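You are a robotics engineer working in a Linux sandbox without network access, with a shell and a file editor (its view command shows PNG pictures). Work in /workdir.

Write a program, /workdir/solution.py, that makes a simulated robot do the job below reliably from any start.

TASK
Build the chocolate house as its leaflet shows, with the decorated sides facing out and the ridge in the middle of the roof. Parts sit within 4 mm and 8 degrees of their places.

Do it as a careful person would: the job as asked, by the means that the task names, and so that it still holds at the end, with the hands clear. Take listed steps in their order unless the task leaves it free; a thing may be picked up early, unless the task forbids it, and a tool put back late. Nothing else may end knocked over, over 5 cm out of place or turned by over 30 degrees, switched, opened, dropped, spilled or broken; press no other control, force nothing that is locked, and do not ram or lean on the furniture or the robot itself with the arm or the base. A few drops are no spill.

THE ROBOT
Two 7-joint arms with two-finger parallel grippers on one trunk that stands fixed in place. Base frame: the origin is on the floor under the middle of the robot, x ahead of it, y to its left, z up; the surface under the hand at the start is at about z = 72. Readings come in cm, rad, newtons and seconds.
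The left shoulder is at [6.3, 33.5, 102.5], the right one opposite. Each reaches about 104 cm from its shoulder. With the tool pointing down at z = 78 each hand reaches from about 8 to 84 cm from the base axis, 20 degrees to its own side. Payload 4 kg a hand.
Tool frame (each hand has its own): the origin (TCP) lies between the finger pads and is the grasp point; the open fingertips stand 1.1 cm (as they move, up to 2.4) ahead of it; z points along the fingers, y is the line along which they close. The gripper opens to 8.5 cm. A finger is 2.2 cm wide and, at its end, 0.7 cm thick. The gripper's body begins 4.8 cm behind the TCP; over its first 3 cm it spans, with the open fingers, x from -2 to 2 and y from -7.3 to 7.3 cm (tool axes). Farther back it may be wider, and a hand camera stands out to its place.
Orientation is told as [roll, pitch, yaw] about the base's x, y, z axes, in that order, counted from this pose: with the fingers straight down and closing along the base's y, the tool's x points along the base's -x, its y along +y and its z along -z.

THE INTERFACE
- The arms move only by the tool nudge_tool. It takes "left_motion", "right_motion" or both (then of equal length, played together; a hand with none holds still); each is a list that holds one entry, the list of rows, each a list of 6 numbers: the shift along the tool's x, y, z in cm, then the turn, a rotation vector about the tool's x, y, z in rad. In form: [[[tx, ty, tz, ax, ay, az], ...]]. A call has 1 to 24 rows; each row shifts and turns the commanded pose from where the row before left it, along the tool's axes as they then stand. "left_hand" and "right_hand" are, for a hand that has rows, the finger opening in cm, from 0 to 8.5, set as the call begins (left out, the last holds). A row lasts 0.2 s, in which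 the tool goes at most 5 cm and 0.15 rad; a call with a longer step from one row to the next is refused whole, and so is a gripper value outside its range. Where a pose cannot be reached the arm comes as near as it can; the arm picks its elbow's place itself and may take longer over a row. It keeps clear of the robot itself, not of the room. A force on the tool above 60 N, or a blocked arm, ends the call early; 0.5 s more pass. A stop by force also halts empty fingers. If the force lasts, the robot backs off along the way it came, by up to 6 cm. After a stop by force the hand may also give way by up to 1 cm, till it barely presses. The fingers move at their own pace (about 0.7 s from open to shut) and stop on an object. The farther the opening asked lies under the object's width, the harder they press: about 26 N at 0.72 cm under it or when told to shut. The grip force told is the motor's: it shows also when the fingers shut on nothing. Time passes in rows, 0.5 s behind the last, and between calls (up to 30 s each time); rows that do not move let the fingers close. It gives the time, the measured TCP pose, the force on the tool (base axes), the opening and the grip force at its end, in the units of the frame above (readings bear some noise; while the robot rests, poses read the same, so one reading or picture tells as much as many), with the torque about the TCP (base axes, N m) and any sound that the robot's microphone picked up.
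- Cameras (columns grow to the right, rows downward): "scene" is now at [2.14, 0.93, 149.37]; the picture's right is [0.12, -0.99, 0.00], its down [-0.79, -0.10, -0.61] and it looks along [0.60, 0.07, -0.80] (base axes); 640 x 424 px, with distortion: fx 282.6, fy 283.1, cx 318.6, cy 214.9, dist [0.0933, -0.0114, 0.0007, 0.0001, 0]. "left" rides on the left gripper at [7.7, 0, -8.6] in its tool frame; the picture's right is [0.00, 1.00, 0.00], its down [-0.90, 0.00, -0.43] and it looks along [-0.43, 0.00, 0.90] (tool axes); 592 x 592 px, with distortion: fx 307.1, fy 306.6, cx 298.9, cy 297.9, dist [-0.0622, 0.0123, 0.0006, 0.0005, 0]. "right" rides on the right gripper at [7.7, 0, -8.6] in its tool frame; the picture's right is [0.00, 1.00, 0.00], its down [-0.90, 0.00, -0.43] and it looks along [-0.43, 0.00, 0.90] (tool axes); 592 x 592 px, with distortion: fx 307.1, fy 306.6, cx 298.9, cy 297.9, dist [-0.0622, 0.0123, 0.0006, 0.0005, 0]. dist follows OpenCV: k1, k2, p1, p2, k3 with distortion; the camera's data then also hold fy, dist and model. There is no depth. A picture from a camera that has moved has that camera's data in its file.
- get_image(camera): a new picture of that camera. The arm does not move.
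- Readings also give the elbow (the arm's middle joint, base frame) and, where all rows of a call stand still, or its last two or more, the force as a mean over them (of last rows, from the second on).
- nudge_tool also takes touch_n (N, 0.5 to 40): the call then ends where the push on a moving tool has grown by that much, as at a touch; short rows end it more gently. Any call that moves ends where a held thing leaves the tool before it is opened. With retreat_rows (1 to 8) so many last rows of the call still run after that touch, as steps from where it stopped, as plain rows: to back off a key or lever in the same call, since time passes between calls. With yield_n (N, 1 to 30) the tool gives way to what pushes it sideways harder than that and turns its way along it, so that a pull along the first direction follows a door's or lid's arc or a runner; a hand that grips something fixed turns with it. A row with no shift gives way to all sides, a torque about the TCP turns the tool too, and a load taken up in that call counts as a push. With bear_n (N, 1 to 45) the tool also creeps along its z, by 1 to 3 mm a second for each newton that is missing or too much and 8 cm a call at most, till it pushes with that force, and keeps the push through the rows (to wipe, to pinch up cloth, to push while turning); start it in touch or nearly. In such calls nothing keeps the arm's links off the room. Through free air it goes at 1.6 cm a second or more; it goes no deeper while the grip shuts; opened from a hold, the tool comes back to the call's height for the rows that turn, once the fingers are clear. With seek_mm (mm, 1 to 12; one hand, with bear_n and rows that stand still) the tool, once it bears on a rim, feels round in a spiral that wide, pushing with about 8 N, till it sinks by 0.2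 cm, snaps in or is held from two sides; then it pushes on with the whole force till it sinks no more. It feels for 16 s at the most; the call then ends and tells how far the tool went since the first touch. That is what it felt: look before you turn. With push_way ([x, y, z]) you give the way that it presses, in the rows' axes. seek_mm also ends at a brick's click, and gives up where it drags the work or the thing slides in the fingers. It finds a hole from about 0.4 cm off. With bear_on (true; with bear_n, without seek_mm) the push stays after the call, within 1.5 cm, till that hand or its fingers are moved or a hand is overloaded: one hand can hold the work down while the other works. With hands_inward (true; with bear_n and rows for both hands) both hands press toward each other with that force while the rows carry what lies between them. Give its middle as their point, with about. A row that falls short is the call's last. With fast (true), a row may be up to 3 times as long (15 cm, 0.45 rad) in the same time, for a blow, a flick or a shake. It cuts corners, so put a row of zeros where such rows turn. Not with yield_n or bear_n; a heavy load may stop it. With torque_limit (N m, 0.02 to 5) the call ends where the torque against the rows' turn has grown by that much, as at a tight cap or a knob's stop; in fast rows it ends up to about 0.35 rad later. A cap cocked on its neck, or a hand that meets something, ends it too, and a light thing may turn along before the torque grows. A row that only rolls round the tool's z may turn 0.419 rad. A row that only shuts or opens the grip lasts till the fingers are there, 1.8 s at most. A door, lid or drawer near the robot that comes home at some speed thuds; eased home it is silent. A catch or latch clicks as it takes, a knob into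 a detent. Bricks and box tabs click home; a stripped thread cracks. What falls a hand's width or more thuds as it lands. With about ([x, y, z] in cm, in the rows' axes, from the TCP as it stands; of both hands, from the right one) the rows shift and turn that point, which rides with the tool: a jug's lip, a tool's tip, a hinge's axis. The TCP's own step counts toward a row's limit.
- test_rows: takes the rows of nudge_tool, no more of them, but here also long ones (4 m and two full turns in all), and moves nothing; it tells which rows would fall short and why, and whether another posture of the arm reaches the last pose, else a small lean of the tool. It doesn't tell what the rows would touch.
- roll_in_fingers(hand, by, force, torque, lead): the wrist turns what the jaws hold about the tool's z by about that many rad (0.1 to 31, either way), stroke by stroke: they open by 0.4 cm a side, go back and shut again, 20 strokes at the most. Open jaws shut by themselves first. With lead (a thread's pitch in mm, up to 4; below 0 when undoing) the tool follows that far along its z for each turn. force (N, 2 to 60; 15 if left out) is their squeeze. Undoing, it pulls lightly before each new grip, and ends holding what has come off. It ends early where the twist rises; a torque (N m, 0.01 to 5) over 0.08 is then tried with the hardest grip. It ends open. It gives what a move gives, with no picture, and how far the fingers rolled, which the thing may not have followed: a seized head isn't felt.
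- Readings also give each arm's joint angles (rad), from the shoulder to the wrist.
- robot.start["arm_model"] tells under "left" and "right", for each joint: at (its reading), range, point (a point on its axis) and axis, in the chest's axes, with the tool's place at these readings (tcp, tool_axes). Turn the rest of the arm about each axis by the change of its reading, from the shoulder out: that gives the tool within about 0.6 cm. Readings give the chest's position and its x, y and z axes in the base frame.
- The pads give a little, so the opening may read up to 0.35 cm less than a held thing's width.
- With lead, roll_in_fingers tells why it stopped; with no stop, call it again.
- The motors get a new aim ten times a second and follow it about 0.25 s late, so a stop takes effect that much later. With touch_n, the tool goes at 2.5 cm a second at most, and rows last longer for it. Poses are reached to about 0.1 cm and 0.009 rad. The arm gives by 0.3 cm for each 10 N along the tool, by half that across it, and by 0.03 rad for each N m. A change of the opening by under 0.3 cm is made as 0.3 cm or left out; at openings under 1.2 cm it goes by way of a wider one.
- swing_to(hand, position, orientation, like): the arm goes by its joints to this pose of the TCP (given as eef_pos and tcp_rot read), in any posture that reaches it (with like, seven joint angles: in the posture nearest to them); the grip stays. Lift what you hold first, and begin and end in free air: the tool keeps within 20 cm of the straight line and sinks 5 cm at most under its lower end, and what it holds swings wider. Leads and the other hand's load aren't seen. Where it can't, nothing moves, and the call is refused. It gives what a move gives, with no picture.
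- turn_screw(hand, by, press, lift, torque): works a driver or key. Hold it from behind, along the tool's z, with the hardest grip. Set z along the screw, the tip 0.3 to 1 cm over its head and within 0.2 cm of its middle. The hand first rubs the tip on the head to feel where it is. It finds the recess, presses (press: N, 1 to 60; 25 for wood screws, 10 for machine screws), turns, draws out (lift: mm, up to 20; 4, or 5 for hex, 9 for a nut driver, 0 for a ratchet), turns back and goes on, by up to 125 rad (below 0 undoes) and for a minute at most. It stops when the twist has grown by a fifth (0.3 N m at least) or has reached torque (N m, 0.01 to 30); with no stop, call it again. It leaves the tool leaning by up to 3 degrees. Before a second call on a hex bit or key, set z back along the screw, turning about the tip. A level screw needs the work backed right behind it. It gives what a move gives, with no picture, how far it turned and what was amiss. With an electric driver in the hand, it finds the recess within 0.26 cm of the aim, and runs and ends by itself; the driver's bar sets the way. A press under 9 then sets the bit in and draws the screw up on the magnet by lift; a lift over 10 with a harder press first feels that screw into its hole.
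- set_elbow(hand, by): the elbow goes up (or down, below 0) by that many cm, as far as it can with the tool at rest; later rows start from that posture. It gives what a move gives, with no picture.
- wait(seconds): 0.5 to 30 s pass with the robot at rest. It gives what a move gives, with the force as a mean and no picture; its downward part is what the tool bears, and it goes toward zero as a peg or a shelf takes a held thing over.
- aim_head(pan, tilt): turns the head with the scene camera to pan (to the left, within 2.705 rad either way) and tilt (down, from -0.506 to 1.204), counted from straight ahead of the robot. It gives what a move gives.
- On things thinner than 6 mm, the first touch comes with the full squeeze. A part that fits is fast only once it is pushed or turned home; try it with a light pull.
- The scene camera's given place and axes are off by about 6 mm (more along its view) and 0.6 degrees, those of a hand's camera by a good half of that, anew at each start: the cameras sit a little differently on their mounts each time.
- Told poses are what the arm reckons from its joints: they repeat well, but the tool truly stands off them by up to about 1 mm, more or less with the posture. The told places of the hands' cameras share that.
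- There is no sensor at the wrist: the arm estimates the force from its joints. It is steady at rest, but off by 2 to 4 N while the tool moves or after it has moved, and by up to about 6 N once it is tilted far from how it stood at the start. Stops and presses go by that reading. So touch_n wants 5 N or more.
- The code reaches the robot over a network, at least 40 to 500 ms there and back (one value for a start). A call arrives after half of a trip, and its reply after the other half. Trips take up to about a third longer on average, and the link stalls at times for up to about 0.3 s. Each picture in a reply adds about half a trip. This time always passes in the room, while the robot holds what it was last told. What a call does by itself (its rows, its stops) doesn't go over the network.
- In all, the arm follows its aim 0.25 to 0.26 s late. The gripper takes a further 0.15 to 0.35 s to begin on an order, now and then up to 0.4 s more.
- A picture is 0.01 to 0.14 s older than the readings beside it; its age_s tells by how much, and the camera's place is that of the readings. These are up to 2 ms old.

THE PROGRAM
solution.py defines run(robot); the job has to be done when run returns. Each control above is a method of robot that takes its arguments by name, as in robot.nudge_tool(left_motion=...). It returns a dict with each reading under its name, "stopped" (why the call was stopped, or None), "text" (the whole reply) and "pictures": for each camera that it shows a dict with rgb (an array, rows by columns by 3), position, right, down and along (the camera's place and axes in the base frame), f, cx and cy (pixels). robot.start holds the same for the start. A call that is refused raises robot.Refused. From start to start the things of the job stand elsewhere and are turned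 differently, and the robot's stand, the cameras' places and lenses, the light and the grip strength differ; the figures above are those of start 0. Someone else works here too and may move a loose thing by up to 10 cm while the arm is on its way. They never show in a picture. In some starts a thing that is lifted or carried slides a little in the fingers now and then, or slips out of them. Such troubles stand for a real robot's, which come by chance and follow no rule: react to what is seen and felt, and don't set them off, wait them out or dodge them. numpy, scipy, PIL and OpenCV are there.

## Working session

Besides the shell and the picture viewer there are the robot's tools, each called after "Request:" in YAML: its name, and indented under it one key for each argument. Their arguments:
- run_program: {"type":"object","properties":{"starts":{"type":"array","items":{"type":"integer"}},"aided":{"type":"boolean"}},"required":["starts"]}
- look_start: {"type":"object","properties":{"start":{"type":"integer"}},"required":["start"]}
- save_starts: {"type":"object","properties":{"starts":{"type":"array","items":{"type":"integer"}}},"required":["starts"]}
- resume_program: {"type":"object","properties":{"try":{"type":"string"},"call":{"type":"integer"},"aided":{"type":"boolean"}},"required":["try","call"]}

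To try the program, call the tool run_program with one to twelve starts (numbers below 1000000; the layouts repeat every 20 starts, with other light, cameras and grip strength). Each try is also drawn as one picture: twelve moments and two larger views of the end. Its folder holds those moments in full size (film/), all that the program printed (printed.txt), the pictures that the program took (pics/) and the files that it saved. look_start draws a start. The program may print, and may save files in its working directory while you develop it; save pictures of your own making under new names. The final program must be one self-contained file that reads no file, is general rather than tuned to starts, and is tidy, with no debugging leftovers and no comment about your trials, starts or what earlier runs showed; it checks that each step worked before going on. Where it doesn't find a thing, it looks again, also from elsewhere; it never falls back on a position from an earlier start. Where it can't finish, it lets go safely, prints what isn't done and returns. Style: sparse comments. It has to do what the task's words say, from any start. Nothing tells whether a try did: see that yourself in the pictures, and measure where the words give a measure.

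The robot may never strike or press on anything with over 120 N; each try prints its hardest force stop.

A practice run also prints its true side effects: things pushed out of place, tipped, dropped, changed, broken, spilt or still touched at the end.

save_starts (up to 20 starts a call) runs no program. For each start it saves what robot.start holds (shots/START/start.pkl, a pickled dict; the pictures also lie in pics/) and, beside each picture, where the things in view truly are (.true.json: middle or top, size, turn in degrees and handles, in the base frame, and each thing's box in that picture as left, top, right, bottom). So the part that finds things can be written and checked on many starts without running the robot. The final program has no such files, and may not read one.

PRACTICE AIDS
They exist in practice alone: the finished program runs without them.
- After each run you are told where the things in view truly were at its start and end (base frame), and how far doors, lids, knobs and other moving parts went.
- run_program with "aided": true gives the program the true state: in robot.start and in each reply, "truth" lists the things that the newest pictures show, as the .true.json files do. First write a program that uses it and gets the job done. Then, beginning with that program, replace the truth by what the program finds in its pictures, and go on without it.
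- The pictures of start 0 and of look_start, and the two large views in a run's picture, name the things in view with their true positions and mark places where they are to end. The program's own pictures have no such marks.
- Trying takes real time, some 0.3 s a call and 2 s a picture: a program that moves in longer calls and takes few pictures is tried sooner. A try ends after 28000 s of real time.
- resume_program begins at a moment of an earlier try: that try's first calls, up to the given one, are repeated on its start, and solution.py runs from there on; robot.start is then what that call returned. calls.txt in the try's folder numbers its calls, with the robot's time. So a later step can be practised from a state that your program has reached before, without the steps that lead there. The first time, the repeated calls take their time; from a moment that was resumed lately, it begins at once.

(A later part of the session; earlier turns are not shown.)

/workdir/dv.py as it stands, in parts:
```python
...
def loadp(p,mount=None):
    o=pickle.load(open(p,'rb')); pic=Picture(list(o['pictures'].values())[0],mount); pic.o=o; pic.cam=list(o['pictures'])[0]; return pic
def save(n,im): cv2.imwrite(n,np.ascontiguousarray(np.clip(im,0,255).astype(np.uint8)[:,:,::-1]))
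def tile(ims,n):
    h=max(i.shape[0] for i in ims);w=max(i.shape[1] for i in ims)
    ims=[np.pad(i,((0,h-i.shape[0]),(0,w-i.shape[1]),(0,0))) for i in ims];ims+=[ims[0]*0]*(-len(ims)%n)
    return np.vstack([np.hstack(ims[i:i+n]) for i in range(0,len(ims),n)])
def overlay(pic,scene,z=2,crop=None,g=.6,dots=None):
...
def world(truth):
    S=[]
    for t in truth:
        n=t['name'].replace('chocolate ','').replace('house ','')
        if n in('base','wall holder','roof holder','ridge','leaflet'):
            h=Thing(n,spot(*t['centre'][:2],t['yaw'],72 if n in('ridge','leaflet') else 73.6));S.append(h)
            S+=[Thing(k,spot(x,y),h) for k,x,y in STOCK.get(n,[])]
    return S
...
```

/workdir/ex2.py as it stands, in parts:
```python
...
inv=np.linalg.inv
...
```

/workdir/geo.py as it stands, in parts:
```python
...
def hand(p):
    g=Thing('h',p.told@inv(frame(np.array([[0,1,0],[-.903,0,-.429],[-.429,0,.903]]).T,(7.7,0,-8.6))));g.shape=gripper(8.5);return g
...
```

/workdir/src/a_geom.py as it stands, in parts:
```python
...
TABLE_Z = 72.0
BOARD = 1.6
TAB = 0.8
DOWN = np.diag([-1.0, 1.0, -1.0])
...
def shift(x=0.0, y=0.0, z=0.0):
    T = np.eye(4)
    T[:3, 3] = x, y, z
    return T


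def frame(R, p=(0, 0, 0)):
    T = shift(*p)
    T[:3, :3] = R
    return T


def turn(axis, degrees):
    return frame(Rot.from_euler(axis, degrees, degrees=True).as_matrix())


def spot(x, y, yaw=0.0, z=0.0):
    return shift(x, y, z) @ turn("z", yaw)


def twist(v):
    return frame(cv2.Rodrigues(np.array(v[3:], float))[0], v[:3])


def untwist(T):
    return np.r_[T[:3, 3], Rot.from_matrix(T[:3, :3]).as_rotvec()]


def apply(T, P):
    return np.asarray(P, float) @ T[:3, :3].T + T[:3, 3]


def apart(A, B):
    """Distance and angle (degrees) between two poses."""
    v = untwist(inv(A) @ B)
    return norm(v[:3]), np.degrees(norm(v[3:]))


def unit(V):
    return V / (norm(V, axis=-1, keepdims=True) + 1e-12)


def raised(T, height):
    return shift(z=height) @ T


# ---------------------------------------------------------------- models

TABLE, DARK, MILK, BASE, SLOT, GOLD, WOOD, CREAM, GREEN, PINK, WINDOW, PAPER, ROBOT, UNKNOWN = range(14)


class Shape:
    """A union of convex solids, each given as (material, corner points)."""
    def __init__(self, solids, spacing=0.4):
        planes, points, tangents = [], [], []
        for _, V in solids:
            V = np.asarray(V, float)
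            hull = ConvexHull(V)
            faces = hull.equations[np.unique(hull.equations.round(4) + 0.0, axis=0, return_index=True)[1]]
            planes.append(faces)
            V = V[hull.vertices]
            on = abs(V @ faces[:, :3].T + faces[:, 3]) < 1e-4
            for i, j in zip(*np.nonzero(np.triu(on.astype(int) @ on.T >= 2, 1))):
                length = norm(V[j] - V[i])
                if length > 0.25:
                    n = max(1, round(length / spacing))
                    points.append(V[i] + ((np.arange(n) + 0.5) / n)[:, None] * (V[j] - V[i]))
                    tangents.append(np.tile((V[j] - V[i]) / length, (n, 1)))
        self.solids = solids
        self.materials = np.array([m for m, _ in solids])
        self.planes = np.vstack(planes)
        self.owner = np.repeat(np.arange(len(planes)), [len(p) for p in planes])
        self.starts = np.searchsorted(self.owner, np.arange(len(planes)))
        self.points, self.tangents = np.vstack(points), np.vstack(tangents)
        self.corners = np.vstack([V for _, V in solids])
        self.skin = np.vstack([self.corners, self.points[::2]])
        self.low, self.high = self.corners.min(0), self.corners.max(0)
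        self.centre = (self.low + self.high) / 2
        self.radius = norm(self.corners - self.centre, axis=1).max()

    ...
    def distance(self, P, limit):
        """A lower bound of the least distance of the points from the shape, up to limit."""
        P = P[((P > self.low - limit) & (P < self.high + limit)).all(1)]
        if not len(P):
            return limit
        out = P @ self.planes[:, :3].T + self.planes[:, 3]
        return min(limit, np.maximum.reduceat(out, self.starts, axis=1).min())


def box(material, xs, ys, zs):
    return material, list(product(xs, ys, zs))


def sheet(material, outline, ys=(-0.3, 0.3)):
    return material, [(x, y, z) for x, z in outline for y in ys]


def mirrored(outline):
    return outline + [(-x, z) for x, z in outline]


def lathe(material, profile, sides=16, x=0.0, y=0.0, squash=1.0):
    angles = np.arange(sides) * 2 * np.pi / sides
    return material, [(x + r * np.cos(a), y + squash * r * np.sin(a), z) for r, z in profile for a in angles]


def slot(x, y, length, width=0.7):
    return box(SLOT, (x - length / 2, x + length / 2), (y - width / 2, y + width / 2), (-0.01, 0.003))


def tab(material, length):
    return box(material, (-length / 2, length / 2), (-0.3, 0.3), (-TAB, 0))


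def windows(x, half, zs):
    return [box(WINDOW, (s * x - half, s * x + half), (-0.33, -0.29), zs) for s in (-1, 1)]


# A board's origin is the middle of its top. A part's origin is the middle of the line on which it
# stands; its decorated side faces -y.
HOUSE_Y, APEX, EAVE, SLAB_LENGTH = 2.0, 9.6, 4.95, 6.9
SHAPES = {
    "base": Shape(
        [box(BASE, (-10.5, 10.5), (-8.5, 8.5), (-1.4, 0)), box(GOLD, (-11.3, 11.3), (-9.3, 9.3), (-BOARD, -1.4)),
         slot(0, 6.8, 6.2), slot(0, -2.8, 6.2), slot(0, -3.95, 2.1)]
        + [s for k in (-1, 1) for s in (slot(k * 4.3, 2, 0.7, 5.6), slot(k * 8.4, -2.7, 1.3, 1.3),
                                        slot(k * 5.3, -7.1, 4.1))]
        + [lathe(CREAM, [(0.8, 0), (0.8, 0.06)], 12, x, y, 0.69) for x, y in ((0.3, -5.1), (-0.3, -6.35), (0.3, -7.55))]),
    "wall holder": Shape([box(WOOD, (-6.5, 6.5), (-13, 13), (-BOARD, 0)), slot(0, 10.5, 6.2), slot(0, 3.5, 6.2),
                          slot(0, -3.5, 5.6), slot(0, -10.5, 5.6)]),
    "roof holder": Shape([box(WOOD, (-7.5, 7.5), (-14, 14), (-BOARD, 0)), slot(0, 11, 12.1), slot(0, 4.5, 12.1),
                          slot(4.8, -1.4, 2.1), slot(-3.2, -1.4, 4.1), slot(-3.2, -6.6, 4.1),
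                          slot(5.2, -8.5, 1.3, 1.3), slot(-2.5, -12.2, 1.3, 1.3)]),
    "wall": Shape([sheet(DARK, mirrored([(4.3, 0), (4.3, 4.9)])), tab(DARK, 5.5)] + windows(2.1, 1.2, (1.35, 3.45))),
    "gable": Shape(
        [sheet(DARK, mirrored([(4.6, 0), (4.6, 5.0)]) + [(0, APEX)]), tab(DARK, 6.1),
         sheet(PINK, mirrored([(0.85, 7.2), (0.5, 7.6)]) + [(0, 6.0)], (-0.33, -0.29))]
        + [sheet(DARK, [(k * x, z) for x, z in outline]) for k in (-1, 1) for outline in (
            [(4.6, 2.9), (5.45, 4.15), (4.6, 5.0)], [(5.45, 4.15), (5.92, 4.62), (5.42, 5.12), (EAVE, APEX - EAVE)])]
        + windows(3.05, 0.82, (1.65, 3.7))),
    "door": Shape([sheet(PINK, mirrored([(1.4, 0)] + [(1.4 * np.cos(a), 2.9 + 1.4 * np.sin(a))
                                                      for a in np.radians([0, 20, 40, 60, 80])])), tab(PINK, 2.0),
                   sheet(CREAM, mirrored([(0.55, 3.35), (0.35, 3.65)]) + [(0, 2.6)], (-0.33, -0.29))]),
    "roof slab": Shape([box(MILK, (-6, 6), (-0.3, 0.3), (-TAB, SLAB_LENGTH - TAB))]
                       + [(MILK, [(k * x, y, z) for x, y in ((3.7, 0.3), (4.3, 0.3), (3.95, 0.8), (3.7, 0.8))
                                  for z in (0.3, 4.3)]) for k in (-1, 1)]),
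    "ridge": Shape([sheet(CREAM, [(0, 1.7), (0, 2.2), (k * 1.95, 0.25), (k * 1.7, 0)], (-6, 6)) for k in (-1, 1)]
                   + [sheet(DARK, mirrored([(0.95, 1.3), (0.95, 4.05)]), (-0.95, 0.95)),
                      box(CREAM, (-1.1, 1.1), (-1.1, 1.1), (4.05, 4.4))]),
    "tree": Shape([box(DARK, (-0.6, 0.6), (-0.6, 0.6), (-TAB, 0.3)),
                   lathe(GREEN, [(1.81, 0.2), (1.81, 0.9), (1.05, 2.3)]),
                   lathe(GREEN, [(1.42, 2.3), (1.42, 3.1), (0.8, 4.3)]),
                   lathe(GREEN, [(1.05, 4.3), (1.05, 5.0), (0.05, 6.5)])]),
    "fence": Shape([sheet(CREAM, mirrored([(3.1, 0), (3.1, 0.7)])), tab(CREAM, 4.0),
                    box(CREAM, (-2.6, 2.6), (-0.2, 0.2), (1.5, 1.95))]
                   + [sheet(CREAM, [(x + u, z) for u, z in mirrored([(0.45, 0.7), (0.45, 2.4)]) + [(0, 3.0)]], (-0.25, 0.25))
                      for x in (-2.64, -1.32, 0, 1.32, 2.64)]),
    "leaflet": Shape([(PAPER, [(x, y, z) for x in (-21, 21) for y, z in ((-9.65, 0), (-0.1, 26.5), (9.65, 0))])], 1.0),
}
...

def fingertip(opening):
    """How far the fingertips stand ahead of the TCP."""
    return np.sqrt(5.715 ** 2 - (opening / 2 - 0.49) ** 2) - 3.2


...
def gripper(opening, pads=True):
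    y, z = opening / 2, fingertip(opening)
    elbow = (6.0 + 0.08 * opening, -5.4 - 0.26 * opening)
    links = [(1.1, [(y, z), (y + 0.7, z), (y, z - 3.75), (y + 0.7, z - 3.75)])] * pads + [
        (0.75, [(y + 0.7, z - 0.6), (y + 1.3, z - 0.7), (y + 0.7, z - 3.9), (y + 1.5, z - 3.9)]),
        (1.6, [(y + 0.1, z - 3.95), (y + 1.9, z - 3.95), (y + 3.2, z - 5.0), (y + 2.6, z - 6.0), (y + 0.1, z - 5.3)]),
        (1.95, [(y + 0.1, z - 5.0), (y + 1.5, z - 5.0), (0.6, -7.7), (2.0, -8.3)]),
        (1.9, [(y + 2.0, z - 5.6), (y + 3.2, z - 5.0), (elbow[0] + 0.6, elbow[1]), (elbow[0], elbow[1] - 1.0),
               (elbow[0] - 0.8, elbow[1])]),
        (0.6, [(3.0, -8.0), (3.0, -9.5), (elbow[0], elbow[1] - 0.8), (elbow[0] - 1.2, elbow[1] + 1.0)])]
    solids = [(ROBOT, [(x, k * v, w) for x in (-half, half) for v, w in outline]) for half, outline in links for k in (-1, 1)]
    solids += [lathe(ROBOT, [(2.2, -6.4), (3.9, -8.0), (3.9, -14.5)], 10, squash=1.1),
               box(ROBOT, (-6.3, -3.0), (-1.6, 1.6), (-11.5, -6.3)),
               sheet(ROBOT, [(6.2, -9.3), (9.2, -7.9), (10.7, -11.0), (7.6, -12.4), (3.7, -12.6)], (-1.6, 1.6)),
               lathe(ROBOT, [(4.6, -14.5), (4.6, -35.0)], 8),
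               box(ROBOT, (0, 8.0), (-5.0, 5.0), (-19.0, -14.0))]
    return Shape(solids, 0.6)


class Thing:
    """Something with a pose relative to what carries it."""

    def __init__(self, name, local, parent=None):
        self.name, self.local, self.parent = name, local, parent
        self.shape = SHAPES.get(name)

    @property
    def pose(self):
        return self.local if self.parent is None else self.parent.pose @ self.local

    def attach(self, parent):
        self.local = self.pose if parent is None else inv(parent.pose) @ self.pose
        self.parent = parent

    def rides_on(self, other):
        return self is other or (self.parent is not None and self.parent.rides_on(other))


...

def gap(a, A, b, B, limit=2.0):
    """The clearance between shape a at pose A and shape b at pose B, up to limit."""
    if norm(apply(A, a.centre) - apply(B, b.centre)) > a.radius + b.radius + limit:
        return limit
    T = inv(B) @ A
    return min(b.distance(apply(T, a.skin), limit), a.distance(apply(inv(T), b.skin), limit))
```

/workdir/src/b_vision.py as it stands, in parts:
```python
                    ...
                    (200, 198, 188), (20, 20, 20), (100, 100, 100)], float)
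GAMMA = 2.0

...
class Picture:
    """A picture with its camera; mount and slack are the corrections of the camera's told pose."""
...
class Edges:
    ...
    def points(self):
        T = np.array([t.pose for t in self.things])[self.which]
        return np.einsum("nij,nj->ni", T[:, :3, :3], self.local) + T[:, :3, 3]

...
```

View /workdir/v/a.png

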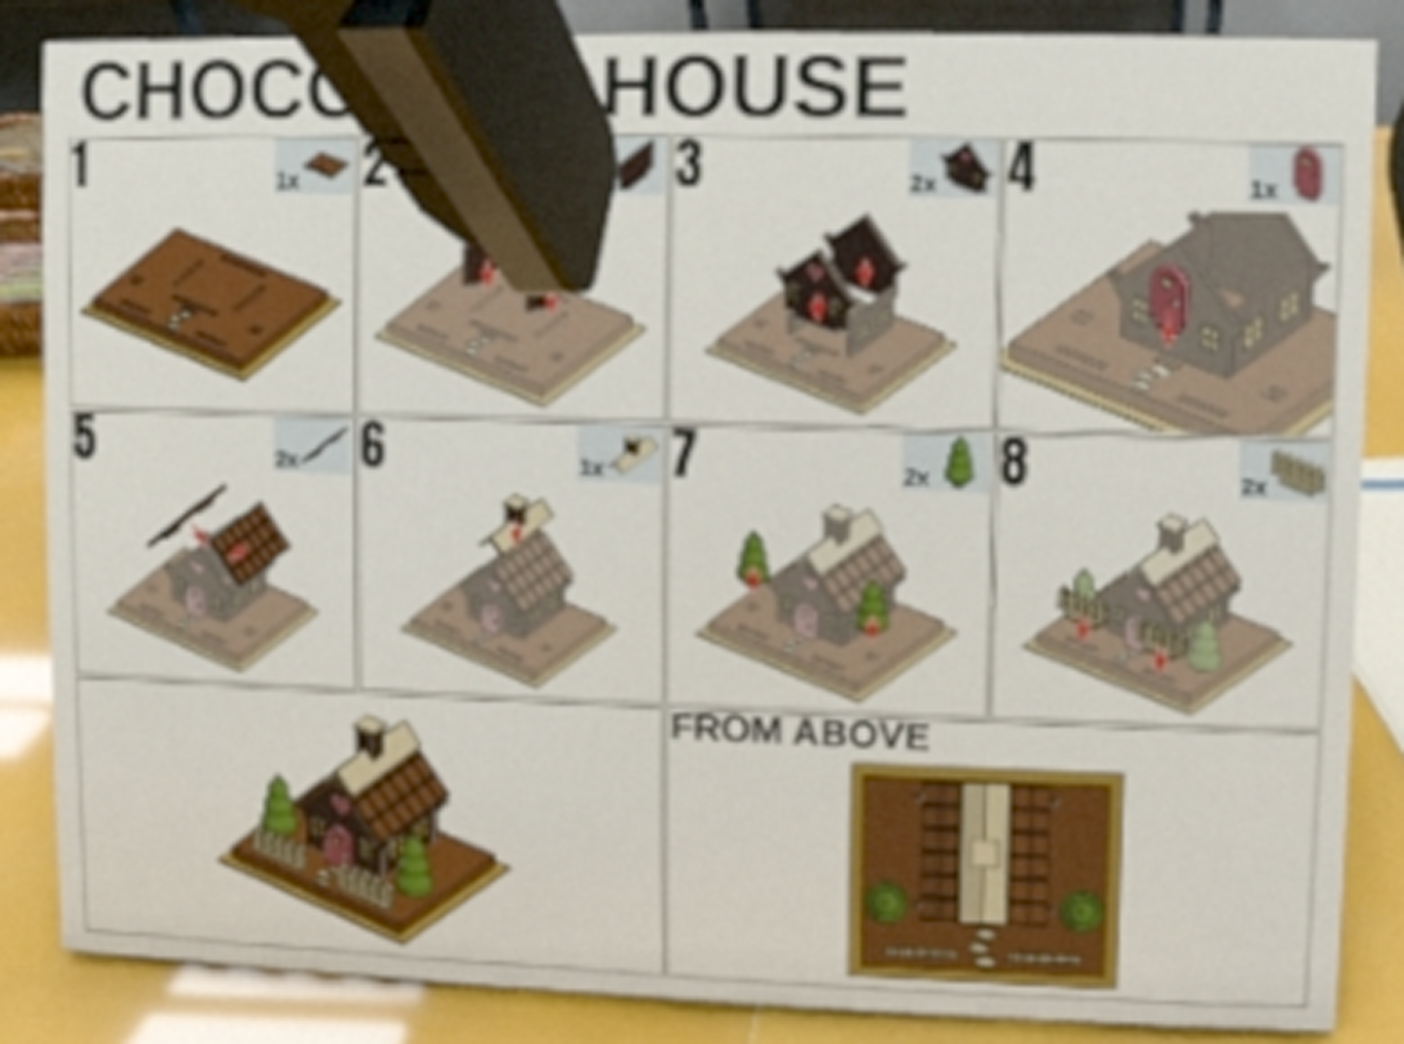

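```bash
cd /workdir && grep -n "grip" runs/004_start1/printed.txt | cut -c1-200; python3 - <<'E'
import re
s=open('src/a_geom.py').read()
a=s.index("# A board's origin"); b=s.index("def fingertip")
s=s[:a]+'''# A board's origin is the middle of its top. A part's origin is the middle of the line on which it
# stands; its decorated side faces -y.
HOUSE_Y, APEX, EAVE = 2.0, 9.6, 4.95
SHAPES = {
    "base": Shape(
        [box(BASE, (-10.3, 10.3), (-8.3, 8.3), (-1.4, 0)), box(GOLD, (-11.3, 11.3), (-9.3, 9.3), (-1.7, -1.4)),
         slot(0, 6.7, 6.1), slot(0, -2.7, 6.1), slot(0, -3.85, 2.1)]
        + [s for k in (-1, 1) for s in (slot(k * 4.2, 2, 0.7, 5.5), slot(k * 8.2, -2.6, 1.3, 1.3),
                                        slot(k * 5.2, -6.9, 4.1))]
        + [lathe(CREAM, [(0.8, 0), (0.8, 0.06)], 12, x, y, 0.67) for x, y in ((0.3, -5), (-0.3, -6.2), (0.3, -7.4))]),
    "wall holder": Shape([box(WOOD, (-6.5, 6.5), (-13, 13), (-1.6, 0)), slot(0, 10.5, 6.1), slot(0, 3.5, 6.1),
                          slot(0, -3.5, 5.5), slot(0, -10.5, 5.5)]),
    "roof holder": Shape([box(WOOD, (-7.5, 7.5), (-14, 14), (-1.6, 0)), slot(0, 11, 12.1), slot(0, 4.5, 12.1),
                          slot(4.8, -1.4, 2.1), slot(-3.2, -1.4, 4.1), slot(-3.2, -6.6, 4.1),
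                          slot(5.2, -8.5, 1.3, 1.3), slot(-2.5, -12.2, 1.3, 1.3)]),
    "wall": Shape([sheet(DARK, mirrored([(4.3, 0), (4.3, 4.9)])), tab(DARK, 5.4)] + windows(2.1, 1.2, (1.5, 3.6))),
    "gable": Shape(
        [sheet(DARK, mirrored([(4.5, 0), (4.5, 5.1)]) + [(0, APEX)]), tab(DARK, 6.0),
         sheet(PINK, mirrored([(0.85, 7.2), (0.5, 7.6)]) + [(0, 6.0)], (-0.33, -0.29))]
        + [sheet(DARK, [(k * x, z) for x, z in outline]) for k in (-1, 1) for outline in (
            [(4.5, 3.0), (5.35, 4.25), (4.5, 5.1)], [(5.35, 4.25), (5.85, 4.75), (5.45, 5.15), (EAVE, APEX - EAVE)])]
        + windows(3.0, 0.8, (1.75, 3.9))),
    "door": Shape([sheet(PINK, mirrored([(1.4, 0)] + [(1.4 * np.cos(a), 2.9 + 1.4 * np.sin(a))
                                                      for a in np.radians([0, 20, 40, 60, 80])])), tab(PINK, 2.0),
                   sheet(CREAM, mirrored([(0.55, 3.35), (0.35, 3.65)]) + [(0, 2.6)], (-0.33, -0.29))]),
    "roof slab": Shape([box(MILK, (-6, 6), (-0.3, 0.3), (-TAB, 6.1))]
                       + [(MILK, [(k * x, y, z) for x, y in ((3.87, 0.3), (4.35, 0.3), (4.0, 0.8), (3.87, 0.8))
                                  for z in (0.3, 4.4)]) for k in (-1, 1)]),
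    "ridge": Shape([sheet(CREAM, [(0, 1.55), (0, 2.02), (k * 1.94, 0.08), (k * 1.9, 0), (k * 1.55, 0)], (-6, 6))
                    for k in (-1, 1)]
                   + [sheet(DARK, [(0, 1.9), (k, 1.0), (k, 4.1), (0, 4.1)], (-1, 1)) for k in (-1, 1)]
                   + [box(CREAM, (-1.12, 1.12), (-1.12, 1.12), (4.1, 4.4))]),
    "tree": Shape([box(DARK, (-0.6, 0.6), (-0.6, 0.6), (-TAB, 0.3)),
                   lathe(GREEN, [(1.81, 0.12), (1.81, 1.32), (1.35, 2.58)]),
                   lathe(GREEN, [(1.45, 2.58), (1.45, 3.36), (0.85, 4.49)]),
                   lathe(GREEN, [(1.05, 4.49), (1.05, 5.08), (0.05, 6.5)])]),
    "fence": Shape([sheet(CREAM, mirrored([(3.1, 0), (3.1, 0.86)])), tab(CREAM, 4.0),
                    box(CREAM, (-2.6, 2.6), (-0.2, 0.2), (1.55, 1.9))]
                   + [sheet(CREAM, [(x + u, z) for u, z in mirrored([(0.45, 0.86), (0.45, 2.5)]) + [(0, 3.0)]])
                      for x in (-2.6, -1.3, 0, 1.3, 2.6)]),
    "leaflet": Shape([(PAPER, [(x, y, z) for x in (-21, 21) for y, z in ((-9.65, 0), (-0.1, 26.5), (9.65, 0))])], 1.0),
}
STOCK = {
    "wall holder": [("wall", 0, -10.5), ("wall", 0, -3.5), ("gable", 0, 3.5), ("gable", 0, 10.5)],
    "roof holder": [("roof slab", 0, 4.5), ("roof slab", 0, 11), ("door", 4.8, -1.4), ("fence", -3.2, -1.4),
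                    ("fence", -3.2, -6.6), ("tree", 5.2, -8.5), ("tree", -2.5, -12.2)],
}
SYMMETRY = {"tree": (0, 90, 180, 270), "fence": (0, 180), "ridge": (0, 180)}

# The steps of the leaflet, with the places of the parts on the base.
ON_ROOF = shift(0, -EAVE, APEX - EAVE) @ turn("x", -45) @ shift(0, -0.3, TAB)
STEPS = [
    ("wall", [spot(4.2, HOUSE_Y, 90), spot(-4.2, HOUSE_Y, -90)]),
    ("gable", [spot(0, 6.7, 180), spot(0, -2.7)]),
    ("door", [spot(0, -3.85)]),
    ("roof slab", [spot(0, HOUSE_Y, yaw) @ ON_ROOF for yaw in (90, -90)]),
    ("ridge", [spot(0, HOUSE_Y, 0, APEX + 0.6 * np.sqrt(2) - 1.55)]),
    ("tree", [spot(8.2, -2.6), spot(-8.2, -2.6)]),
    ("fence", [spot(5.2, -6.9), spot(-5.2, -6.9)]),
]


def propped(degrees):
    """A slab turned up from the roof by so much, with its lower edge still in the gables' hooks."""
    return shift(0, 0.3, 0.6 * np.sin(np.radians(degrees)) - TAB) @ turn("x", degrees) @ shift(0, -0.3, TAB)


'''+s[b:]
s=s.replace("BOARD = 1.6\n","")
open('src/a_geom.py','w').write(s)
s=open('src/b_vision.py').read().replace("GAMMA = 2.0","GAMMA = 1.3");open('src/b_vision.py','w').write(s)
s=open('dv.py').read().replace("72 if n in('ridge','leaflet') else 73.6","72-SHAPES[n].low[2]");open('dv.py','w').write(s)
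E
python3 - <<'E'
import sys;sys.path.insert(0,'/workdir')
from dv import *
ims=[]
for n,h in (('tree_face','left'),('tree_side','left'),('tree_own','left'),('door_face','left'),('door_side','left'),('gable_side','right')):
    p=loadp(f'/workdir/runs/004_start1/{n}.pkl');st=p.o['state']
    ims.append(overlay(p,[],z=2.2,crop=(170,150,430,500)))
save('/workdir/v/a.png',tile(ims,3))
E
```

```text
8:grip r 21.2 [ 38.35 -20.09  77.63] err [0.   0.   0.01] [ 0.06 -0.    0.  ] None [ 0.32  0.58 -0.07  2.18  0.09  0.39  1.1 ] w 0.59 31.4 [1.0, -1.1, -0.7]
27:grip r 51.5 [ 38.34 -20.06  77.63] err [0.01 0.   0.  ] [0. 0. 0.] None [ 0.32  0.58 -0.07  2.17  0.09  0.39  1.1 ] w 2.48 0.0 [-0.3, -0.3, -0.8]
34:grip r 62.9 [ 52.39 -20.15  81.62] err [-0.01  0.   -0.01] [0. 0. 0.] None [ 0.23  0.68 -0.05  1.7   0.04  0.76  1.26] w 0.59 31.7 [-1.7, -1.1, -0.6]
53:grip r 92.0 [ 52.31 -20.21  81.63] err [-0.01  0.03 -0.1 ] [0. 0. 0.] None [ 0.24  0.68 -0.04  1.7   0.04  0.76  1.27] w 2.48 0.1 [-0.4, -1.3, -0.4]
62:grip l 111.6 [49.36 27.94 78.89] err [-0.06  0.   -0.03] [ 0.05  0.22 -0.17] None [ 0.12  0.66  0.02  1.88 -0.02  0.61 -1.42] w 0.59 31.7 [-0.8, 0.1, -0.2]
86:left_grip_force: 31.5
90:grip l 153.8 [49.38 27.86 80.28] err [-0.02  0.11 -0.02] [0.28 0.64 0.52] None [ 0.13  0.63  0.02  1.87 -0.02  0.65 -1.43] w 2.48 0.0 [1.1, -1.3, -0.9]
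97:grip l 164.7 [42.13 24.75 76.96] err [ 0.04  0.   -0.12] [-0.03 -0.11 -0.  ] None [ 0.23  0.62  0.01  2.11 -0.01  0.4  -1.54] w 0.59 31.6 [2.0, -0.4, 0.7]
116:grip l 206.4 [42.16 24.79 76.87] err [0. 0. 0.] [0. 0. 0.] None [ 0.23  0.62  0.01  2.11 -0.02  0.41 -1.52] w 2.48 0.0 [0.8, -0.5, 0.5]
123:grip l 217.5 [44.18 32.5  76.11] err [-0.06  0.    0.06] [-0.42 -0.02  0.  ] None [ 0.02  0.65  0.02  2.08 -0.05  0.41 -1.29] w 0.59 31.6 [-0.1, 1.4, 9.9]
142:grip l 257.1 [44.16 32.55 76.11] err [-0.02  0.    0.02] [ 0.11 -0.03 -0.  ] None [ 0.04  0.65  0.04  2.08 -0.05  0.4  -1.28] w 2.48 0.1 [0.2, -0.6, -0.5]
149:grip l 267.8 [35.14 26.22 77.24] err [ 0.04 -0.04  0.02] [ 0.03 -0.36 -0.4 ] None [ 0.23  0.54  0.    2.34  0.01  0.26 -1.56] w 3.53 32.5 [0.8, -0.2, -0.6]
173:left_grip_force: 32.6
177:grip l 309.4 [35.14 26.21 78.6 ] err [0. 0. 0.] [-0.03 -0.11 -0.  ] None [ 0.22  0.5  -0.01  2.33  0.01  0.31 -1.57] w 5.0 0.0 [0.5, -0.6, -0.4]
```

View /workdir/v/a.png

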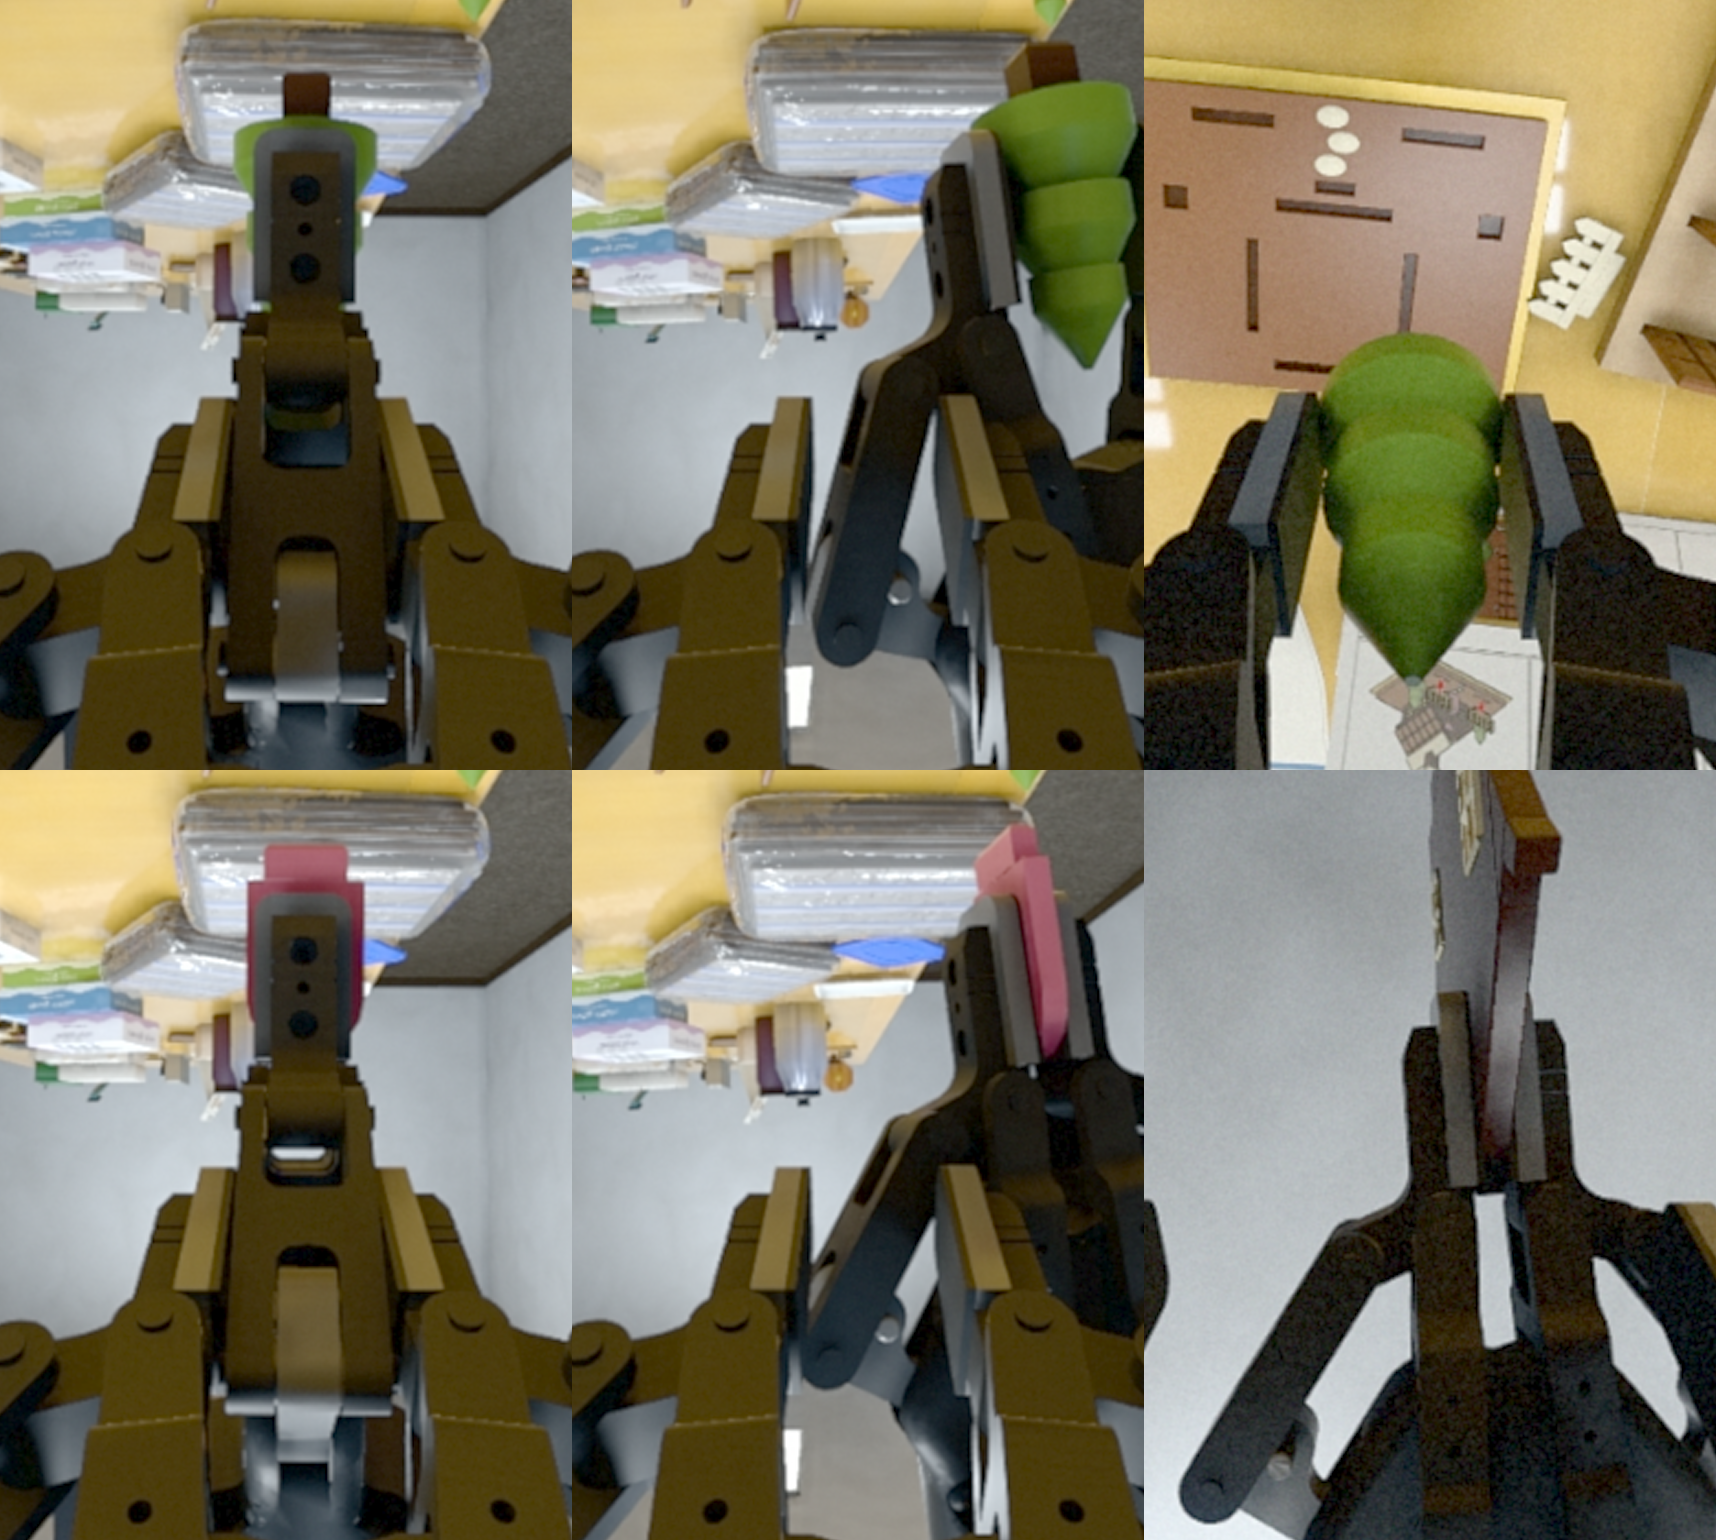

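```bash
cd /workdir && df -h . | tail -1 && python3 - <<'E'
s=open('src/a_geom.py').read()
s=s.replace('''    return np.asarray(P, float) @ T[:3, :3].T + T[:3, 3]
''','''    return np.asarray(P, float) @ T[:3, :3].T + T[:3, 3]


def spread_over(poses, P):
    """The points as they lie at each of the poses."""
    return (P @ poses[:, :3, :3].transpose(0, 2, 1) + poses[:, None, :3, 3]).reshape(-1, 3)
''')
s=s.replace('''def raised(T, height):
    return shift(z=height) @ T
''','''def raised(T, height):
    return shift(z=height) @ T


def between(A, B, count):
    """So many poses on the straight way from A to B, with B as the last."""
    v = untwist(inv(A) @ B)
    return np.array([A @ twist(v * k / count) for k in range(1, count + 1)])
''')
a=s.index("class Thing:")
s=s.replace('''    def __init__(self, name, local, parent=None):
        self.name, self.local, self.parent = name, local, parent
        self.shape = SHAPES.get(name)
''','''    def __init__(self, name, local, parent=None, shape=None, berth=0.0):
        self.name, self.local, self.parent = name, local, parent
        self.shape = shape or SHAPES.get(name)
        self.berth = berth
''')
a=s.index("def gap(")
s=s[:a]+'''def gap(a, poses, b, B, limit):
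    """The least clearance, up to limit, between shape a at any of the poses and shape b at pose B."""
    T = inv(B) @ np.reshape(poses, (-1, 4, 4))
    centres = spread_over(T, a.centre[None])
    T = T[norm(centres - centres.clip(b.low, b.high), axis=1) < a.radius + limit]
    if not len(T):
        return limit
    return min(b.distance(spread_over(T, a.skin), limit), a.distance(spread_over(inv(T), b.skin), limit))


def clearance(bodies, obstacles, limit):
    """The least clearance, up to limit, of the (shape, poses) bodies from the table and the obstacles."""
    for shape, poses in bodies:
        limit = min(limit, spread_over(np.reshape(poses, (-1, 4, 4)), shape.corners)[:, 2].min() - TABLE_Z)
        for thing in obstacles:
            if limit > 0:
                limit = gap(shape, poses, thing.shape, thing.pose, limit + thing.berth) - thing.berth
    return limit
'''
s=s.replace('''        P = P[((P > self.low - limit) & (P < self.high + limit)).all(1)]
        if not len(P):
            return limit
        out = P @ self.planes[:, :3].T + self.planes[:, 3]
        return min(limit, np.maximum.reduceat(out, self.starts, axis=1).min())
''','''        P = P[((P > self.low - limit) & (P < self.high + limit)).all(1)]
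        for planes, low, high in self.hulls if len(P) else []:
            boxed = np.maximum(low - P, P - high).max(1)
            near = boxed < limit
            if near.any():
                limit = min(limit, np.maximum(boxed[near], (P[near] @ planes[:, :3].T + planes[:, 3]).max(1)).min())
        return limit
''')
s=s.replace('''        self.solids = solids
''','''        self.hulls = [(faces, np.min(V, 0), np.max(V, 0)) for faces, (_, V) in zip(planes, solids)]
''')
s=s.replace('''    solids += [lathe(ROBOT, [(2.2, -6.4), (3.9, -8.0), (3.9, -14.5)], 10, squash=1.1),
''','''    solids += [lathe(ROBOT, [(2.2, -6.4), (3.9, -8.0), (3.9, -14.5)], 10, squash=1.1),
               box(ROBOT, (-2.0, 2.0), (-2.6, 2.6), (-8.0, -5.2)),
''')
open('src/a_geom.py','w').write(s)
E
cat > src/c_arm.py <<'E'

# ---------------------------------------------------------------- arms

class Dropped(Trouble):
    """The held part has left the fingers."""


def limb(a, b, radius):
    ball = unit(np.array([v for v in product((-1, 0, 1), repeat=3) if np.abs(v).sum() in (1, 3)], float)) * radius
    return Shape([(ROBOT, np.vstack([a + ball, b + ball]))], 2.0)


class Arm:
    EASY = np.array([0, 0.5, 0, 1.5, 0, 1.0, 0])
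    PARKED = np.array([-0.45, 0.1, 0, 1.75, 0, 1.29, 0])

    def __init__(self, robot, side):
        self.robot, self.side, self.other = robot, side, None
        start, model = robot.start, robot.start["arm_model"][side]
        chest = frame(np.array(start["chest axes"]).T, start["chest position"])
        self.zero, self.limits = np.array(model["at"]), np.array(model["range"])
        self.points, self.axes = apply(chest, model["point"]), unit(np.array(model["axis"]) @ chest[:3, :3].T)
        self.tool = chest @ frame(Rot.from_matrix(np.array(model["tool_axes"]).T).as_matrix(), model["tcp"])
        self.links = [Thing("limb", np.eye(4), shape=limb(self.points[k], self.points[k + 2], 6.8), berth=1.0)
                      for k in (1, 3)]
        self.hand = Thing("hand", np.eye(4), berth=2.0)
        self.mount = Thing("mount", np.eye(4))
        self.held = self.grip = None
        self.read(start)
        self.camera = inv(self.pose) @ Picture(start["pictures"][side]).told

    @property
    def pose(self):
        return self.hand.local

    def read(self, reply):
        turned, position, self.width, joints = (reply[f"{self.side}_{key}"] for key in (
            "tcp_rot", "eef_pos", "width", "joint angles"))
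        self.hand.local = frame(Rot.from_euler("xyz", turned).as_matrix() @ DOWN, position)
        self.hand.shape = gripper(round(float(np.clip(self.width, 0, 8.5)), 1))
        self.joints = np.array(joints)
        for link, M in zip(self.links, self.forward(self.joints[None])[1][0, [2, 4]]):
            link.local = M

    def forward(self, q):
        """The tool's pose at each set of joint angles, and how the links have moved."""
        angle = (q - self.zero)[..., None, None]
        K = np.cross(np.eye(3), self.axes[:, None])
        M = np.tile(np.eye(4), (len(q), 7, 1, 1))
        M[..., :3, :3] += np.sin(angle) * K + (1 - np.cos(angle)) * (K @ K)
        M[..., :3, 3] = self.points - np.einsum("njab,jb->nja", M[..., :3, :3], self.points)
        for j in range(1, 7):
            M[:, j] = M[:, j - 1] @ M[:, j]
        return M[:, 6] @ self.tool, M

    def solve(self, poses, like=None):
        """Joint angles for each pose, and how far they are from their limits (below 0: out of reach)."""
        poses = np.reshape(poses, (-1, 4, 4))
        q = np.zeros((len(poses), 7)) + (self.EASY if like is None else like)
        low, high = self.limits.T
        free = np.array([0] * 6 + [10.0 if like is None else 0])
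        for k in range(45):
            T, M = self.forward(q)
            error = np.c_[(poses - T)[:, :3, 3] / 30,
                          Rot.from_matrix(poses[:, :3, :3] @ T[:, :3, :3].transpose(0, 2, 1)).as_rotvec()]
            axes = np.einsum("njab,jb->nja", M[..., :3, :3], self.axes)
            arms = T[:, None, :3, 3] - np.einsum("njab,jb->nja", M[..., :3, :3], self.points) - M[..., :3, 3]
            Jt = np.concatenate([np.cross(axes, arms) / 30, axes], 2)
            J = Jt.transpose(0, 2, 1)
            ease = (np.array([0.1, 0.05, 0.5, 0.05, 0.1, 0.1, 0.02]) * (self.EASY - q)
                    + np.maximum(0, low + 0.5 - q) - np.maximum(0, q - high + 0.5)) * (3 < k < 35)
            step = ease + (Jt @ np.linalg.solve(J @ Jt + 2e-3 * np.eye(6), error[..., None] - J @ ease[..., None]))[..., 0]
            q = np.clip(q + step * np.minimum(1, 0.5 / (abs(step).max(1, keepdims=True) + 1e-9)), low - free, high + free)
            q[:, 6] = (q[:, 6] + np.pi) % (2 * np.pi) - np.pi
        margin = np.minimum(q - low, high - q) - np.array([0, 0, 0, 0.2, 0, 0, 0])
        return q, np.where(norm(error, axis=1) < 0.004, margin.min(1), -1.0)

    def bodies(self, poses, q, opening=None, load=None):
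        """The arm's shapes with their poses; load is a carried shape with its pose in the tool's frame."""
        poses, M = np.reshape(poses, (-1, 4, 4)), self.forward(np.reshape(q, (-1, 7)))[1]
        bodies = [(self.hand.shape if opening is None else gripper(opening), poses)]
        if load:
            bodies.append((load[0], poses @ load[1]))
        return bodies + [(self.links[0].shape, M[:, 2]), (self.links[1].shape, M[:, 4])]

    @property
    def load(self):
        return self.held and (self.held.shape, inv(self.pose) @ self.held.pose)

    def call(self, control, **arguments):
        """Returns whether the motion ran to its end."""
        reply = getattr(self.robot, control)(**arguments)
        for arm in (self, self.other):
            arm.read(reply)
        for arm in (self, self.other):
            if arm.held and arm.width < 0.25:
                part = arm.let_go()
                part.lost = True
                raise Dropped(f"the {part.name} slipped out of the fingers")
        return not reply["stopped"]

    def move(self, poses, step=4.0, opening=None, **options):
        """Leads the tool through the poses in rows of at most step cm; returns whether it got there."""
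        rows, at = [], self.pose
        for T in np.reshape(poses, (-1, 4, 4)):
            v = untwist(inv(at) @ T)
            count = int(max(norm(v[:3]) / step, norm(v[3:]) / min(0.14, 0.06 * step))) + 1
            rows += [np.r_[Rot.from_rotvec(-v[3:] * k / count).apply(v[:3]), v[3:]] / count for k in range(count)]
            at = T
        if opening is not None:
            options[f"{self.side}_hand"] = opening
        return all(self.call("nudge_tool", **{f"{self.side}_motion": [np.array(rows[k:k + 24]).tolist()]}, **options)
                   for k in range(0, len(rows), 24))

    def swing(self, T, q):
        try:
            return self.call("swing_to", hand=self.side, position=T[:3, 3].tolist(), like=q.tolist(),
                             orientation=Rot.from_matrix(T[:3, :3] @ DOWN).as_euler("xyz").tolist())
        except self.robot.Refused:
            return False

    def set_fingers(self, opening):
        self.call("nudge_tool", **{f"{self.side}_motion": [[[0.0] * 6] * 4], f"{self.side}_hand": opening})

    def let_go(self):
        part, self.held = self.held, None
        part.attach(None)
        return part

    def picture(self):
        return Picture(self.robot.get_image(camera=self.side)["pictures"][self.side], self.mount)
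E
python3 - <<'E'
import sys;sys.path.insert(0,'/workdir')
from dv import *
class R: pass
r=R();r.start=pickle.load(open('/workdir/shots/0/start.pkl','rb'))
for s in ('left','right'):
    a=Arm(r,s);T,M=a.forward(a.joints[None]);print(apart(T[0],a.pose),a.camera)
    print(a.forward(a.PARKED[None])[0][0])
    rng=np.random.default_rng(0)
    P=np.array([shift(*rng.uniform([40,-15,76],[70,15,90]))@turn('xyz',[rng.uniform(-30,30),rng.uniform(-30,30),0])@turn('z',rng.uniform(-180,180))@frame(DOWN) for _ in range(300)])
    t=time.time();q,m=a.solve(P);print(time.time()-t,np.percentile(m,[5,10,25,50,75]),(m<0).mean())
    W=P[:,:3,3]-31*P[:,:3,2];d=norm(W-a.points[1],axis=1);print(np.sort(d[m==-1]),d[m>0].max())
    t=time.time();q,m=a.solve(P[0]);print(time.time()-t)
E
```

```text
/dev/vda        252G  1.6G   80G   2% /
(np.float64(0.09567161483586674), np.float64(0.11193486913706893)) [[ 0.   -0.9  -0.43  7.71]
 [ 1.    0.   -0.   -0.06]
 [ 0.   -0.43  0.9  -8.57]
 [ 0.    0.    0.    1.  ]]
[[  0.9    0.44   0.    37.11]
 [  0.44  -0.9    0.    47.87]
 [  0.     0.    -1.   104.73]
 [  0.     0.     0.     1.  ]]
0.07973718643188477 [-1.   -1.    0.15  0.48  0.72] 0.21
[73.42 73.55 73.57 73.64 73.68 74.27 74.32 74.59 74.84 74.85 75.54 76.5  76.57 76.84 76.85 76.93 77.04 77.72 78.05 78.14 78.19 78.7  78.73 78.92 79.01 79.12 79.24 79.6  79.73
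 79.76 80.07 80.12 80.25 80.35 80.59 80.64 80.95 80.99 81.22 81.56 81.75 81.96 81.96 82.83 82.89 82.91 84.5  84.66 85.25 86.65 88.08 88.19] 73.08649636120244
0.008192300796508789
(np.float64(0.06839482210477381), np.float64(0.1408552096558175)) [[-0.   -0.9  -0.43  7.61]
 [ 1.   -0.   -0.   -0.08]
 [ 0.   -0.43  0.9  -8.68]
 [ 0.    0.    0.    1.  ]]
[[  0.9   -0.44   0.    37.12]
 [ -0.44  -0.9   -0.   -47.88]
 [  0.     0.    -1.   104.73]
 [  0.     0.     0.     1.  ]]
0.0795586109161377 [-1.   -1.    0.1   0.44  0.74] 0.21
[73.86 73.89 74.06 74.11 74.34 74.38 74.4  74.43 74.54 74.69 74.81 74.93 75.17 75.26 75.27 75.27 75.37 75.53 75.69 75.73 75.79 75.9  75.98 76.17 76.28 76.81 76.87 76.96 77.01
 77.25 77.28 77.37 77.67 77.93 77.98 78.07 78.46 78.87 78.91 79.42 79.69 79.77 80.06 80.64 80.76 81.14 81.45 81.7  81.87 82.55 82.67 82.87 82.98 83.69 83.72 84.64 84.8  88.12
 91.53] 73.12042242410166
0.008145332336425781
```

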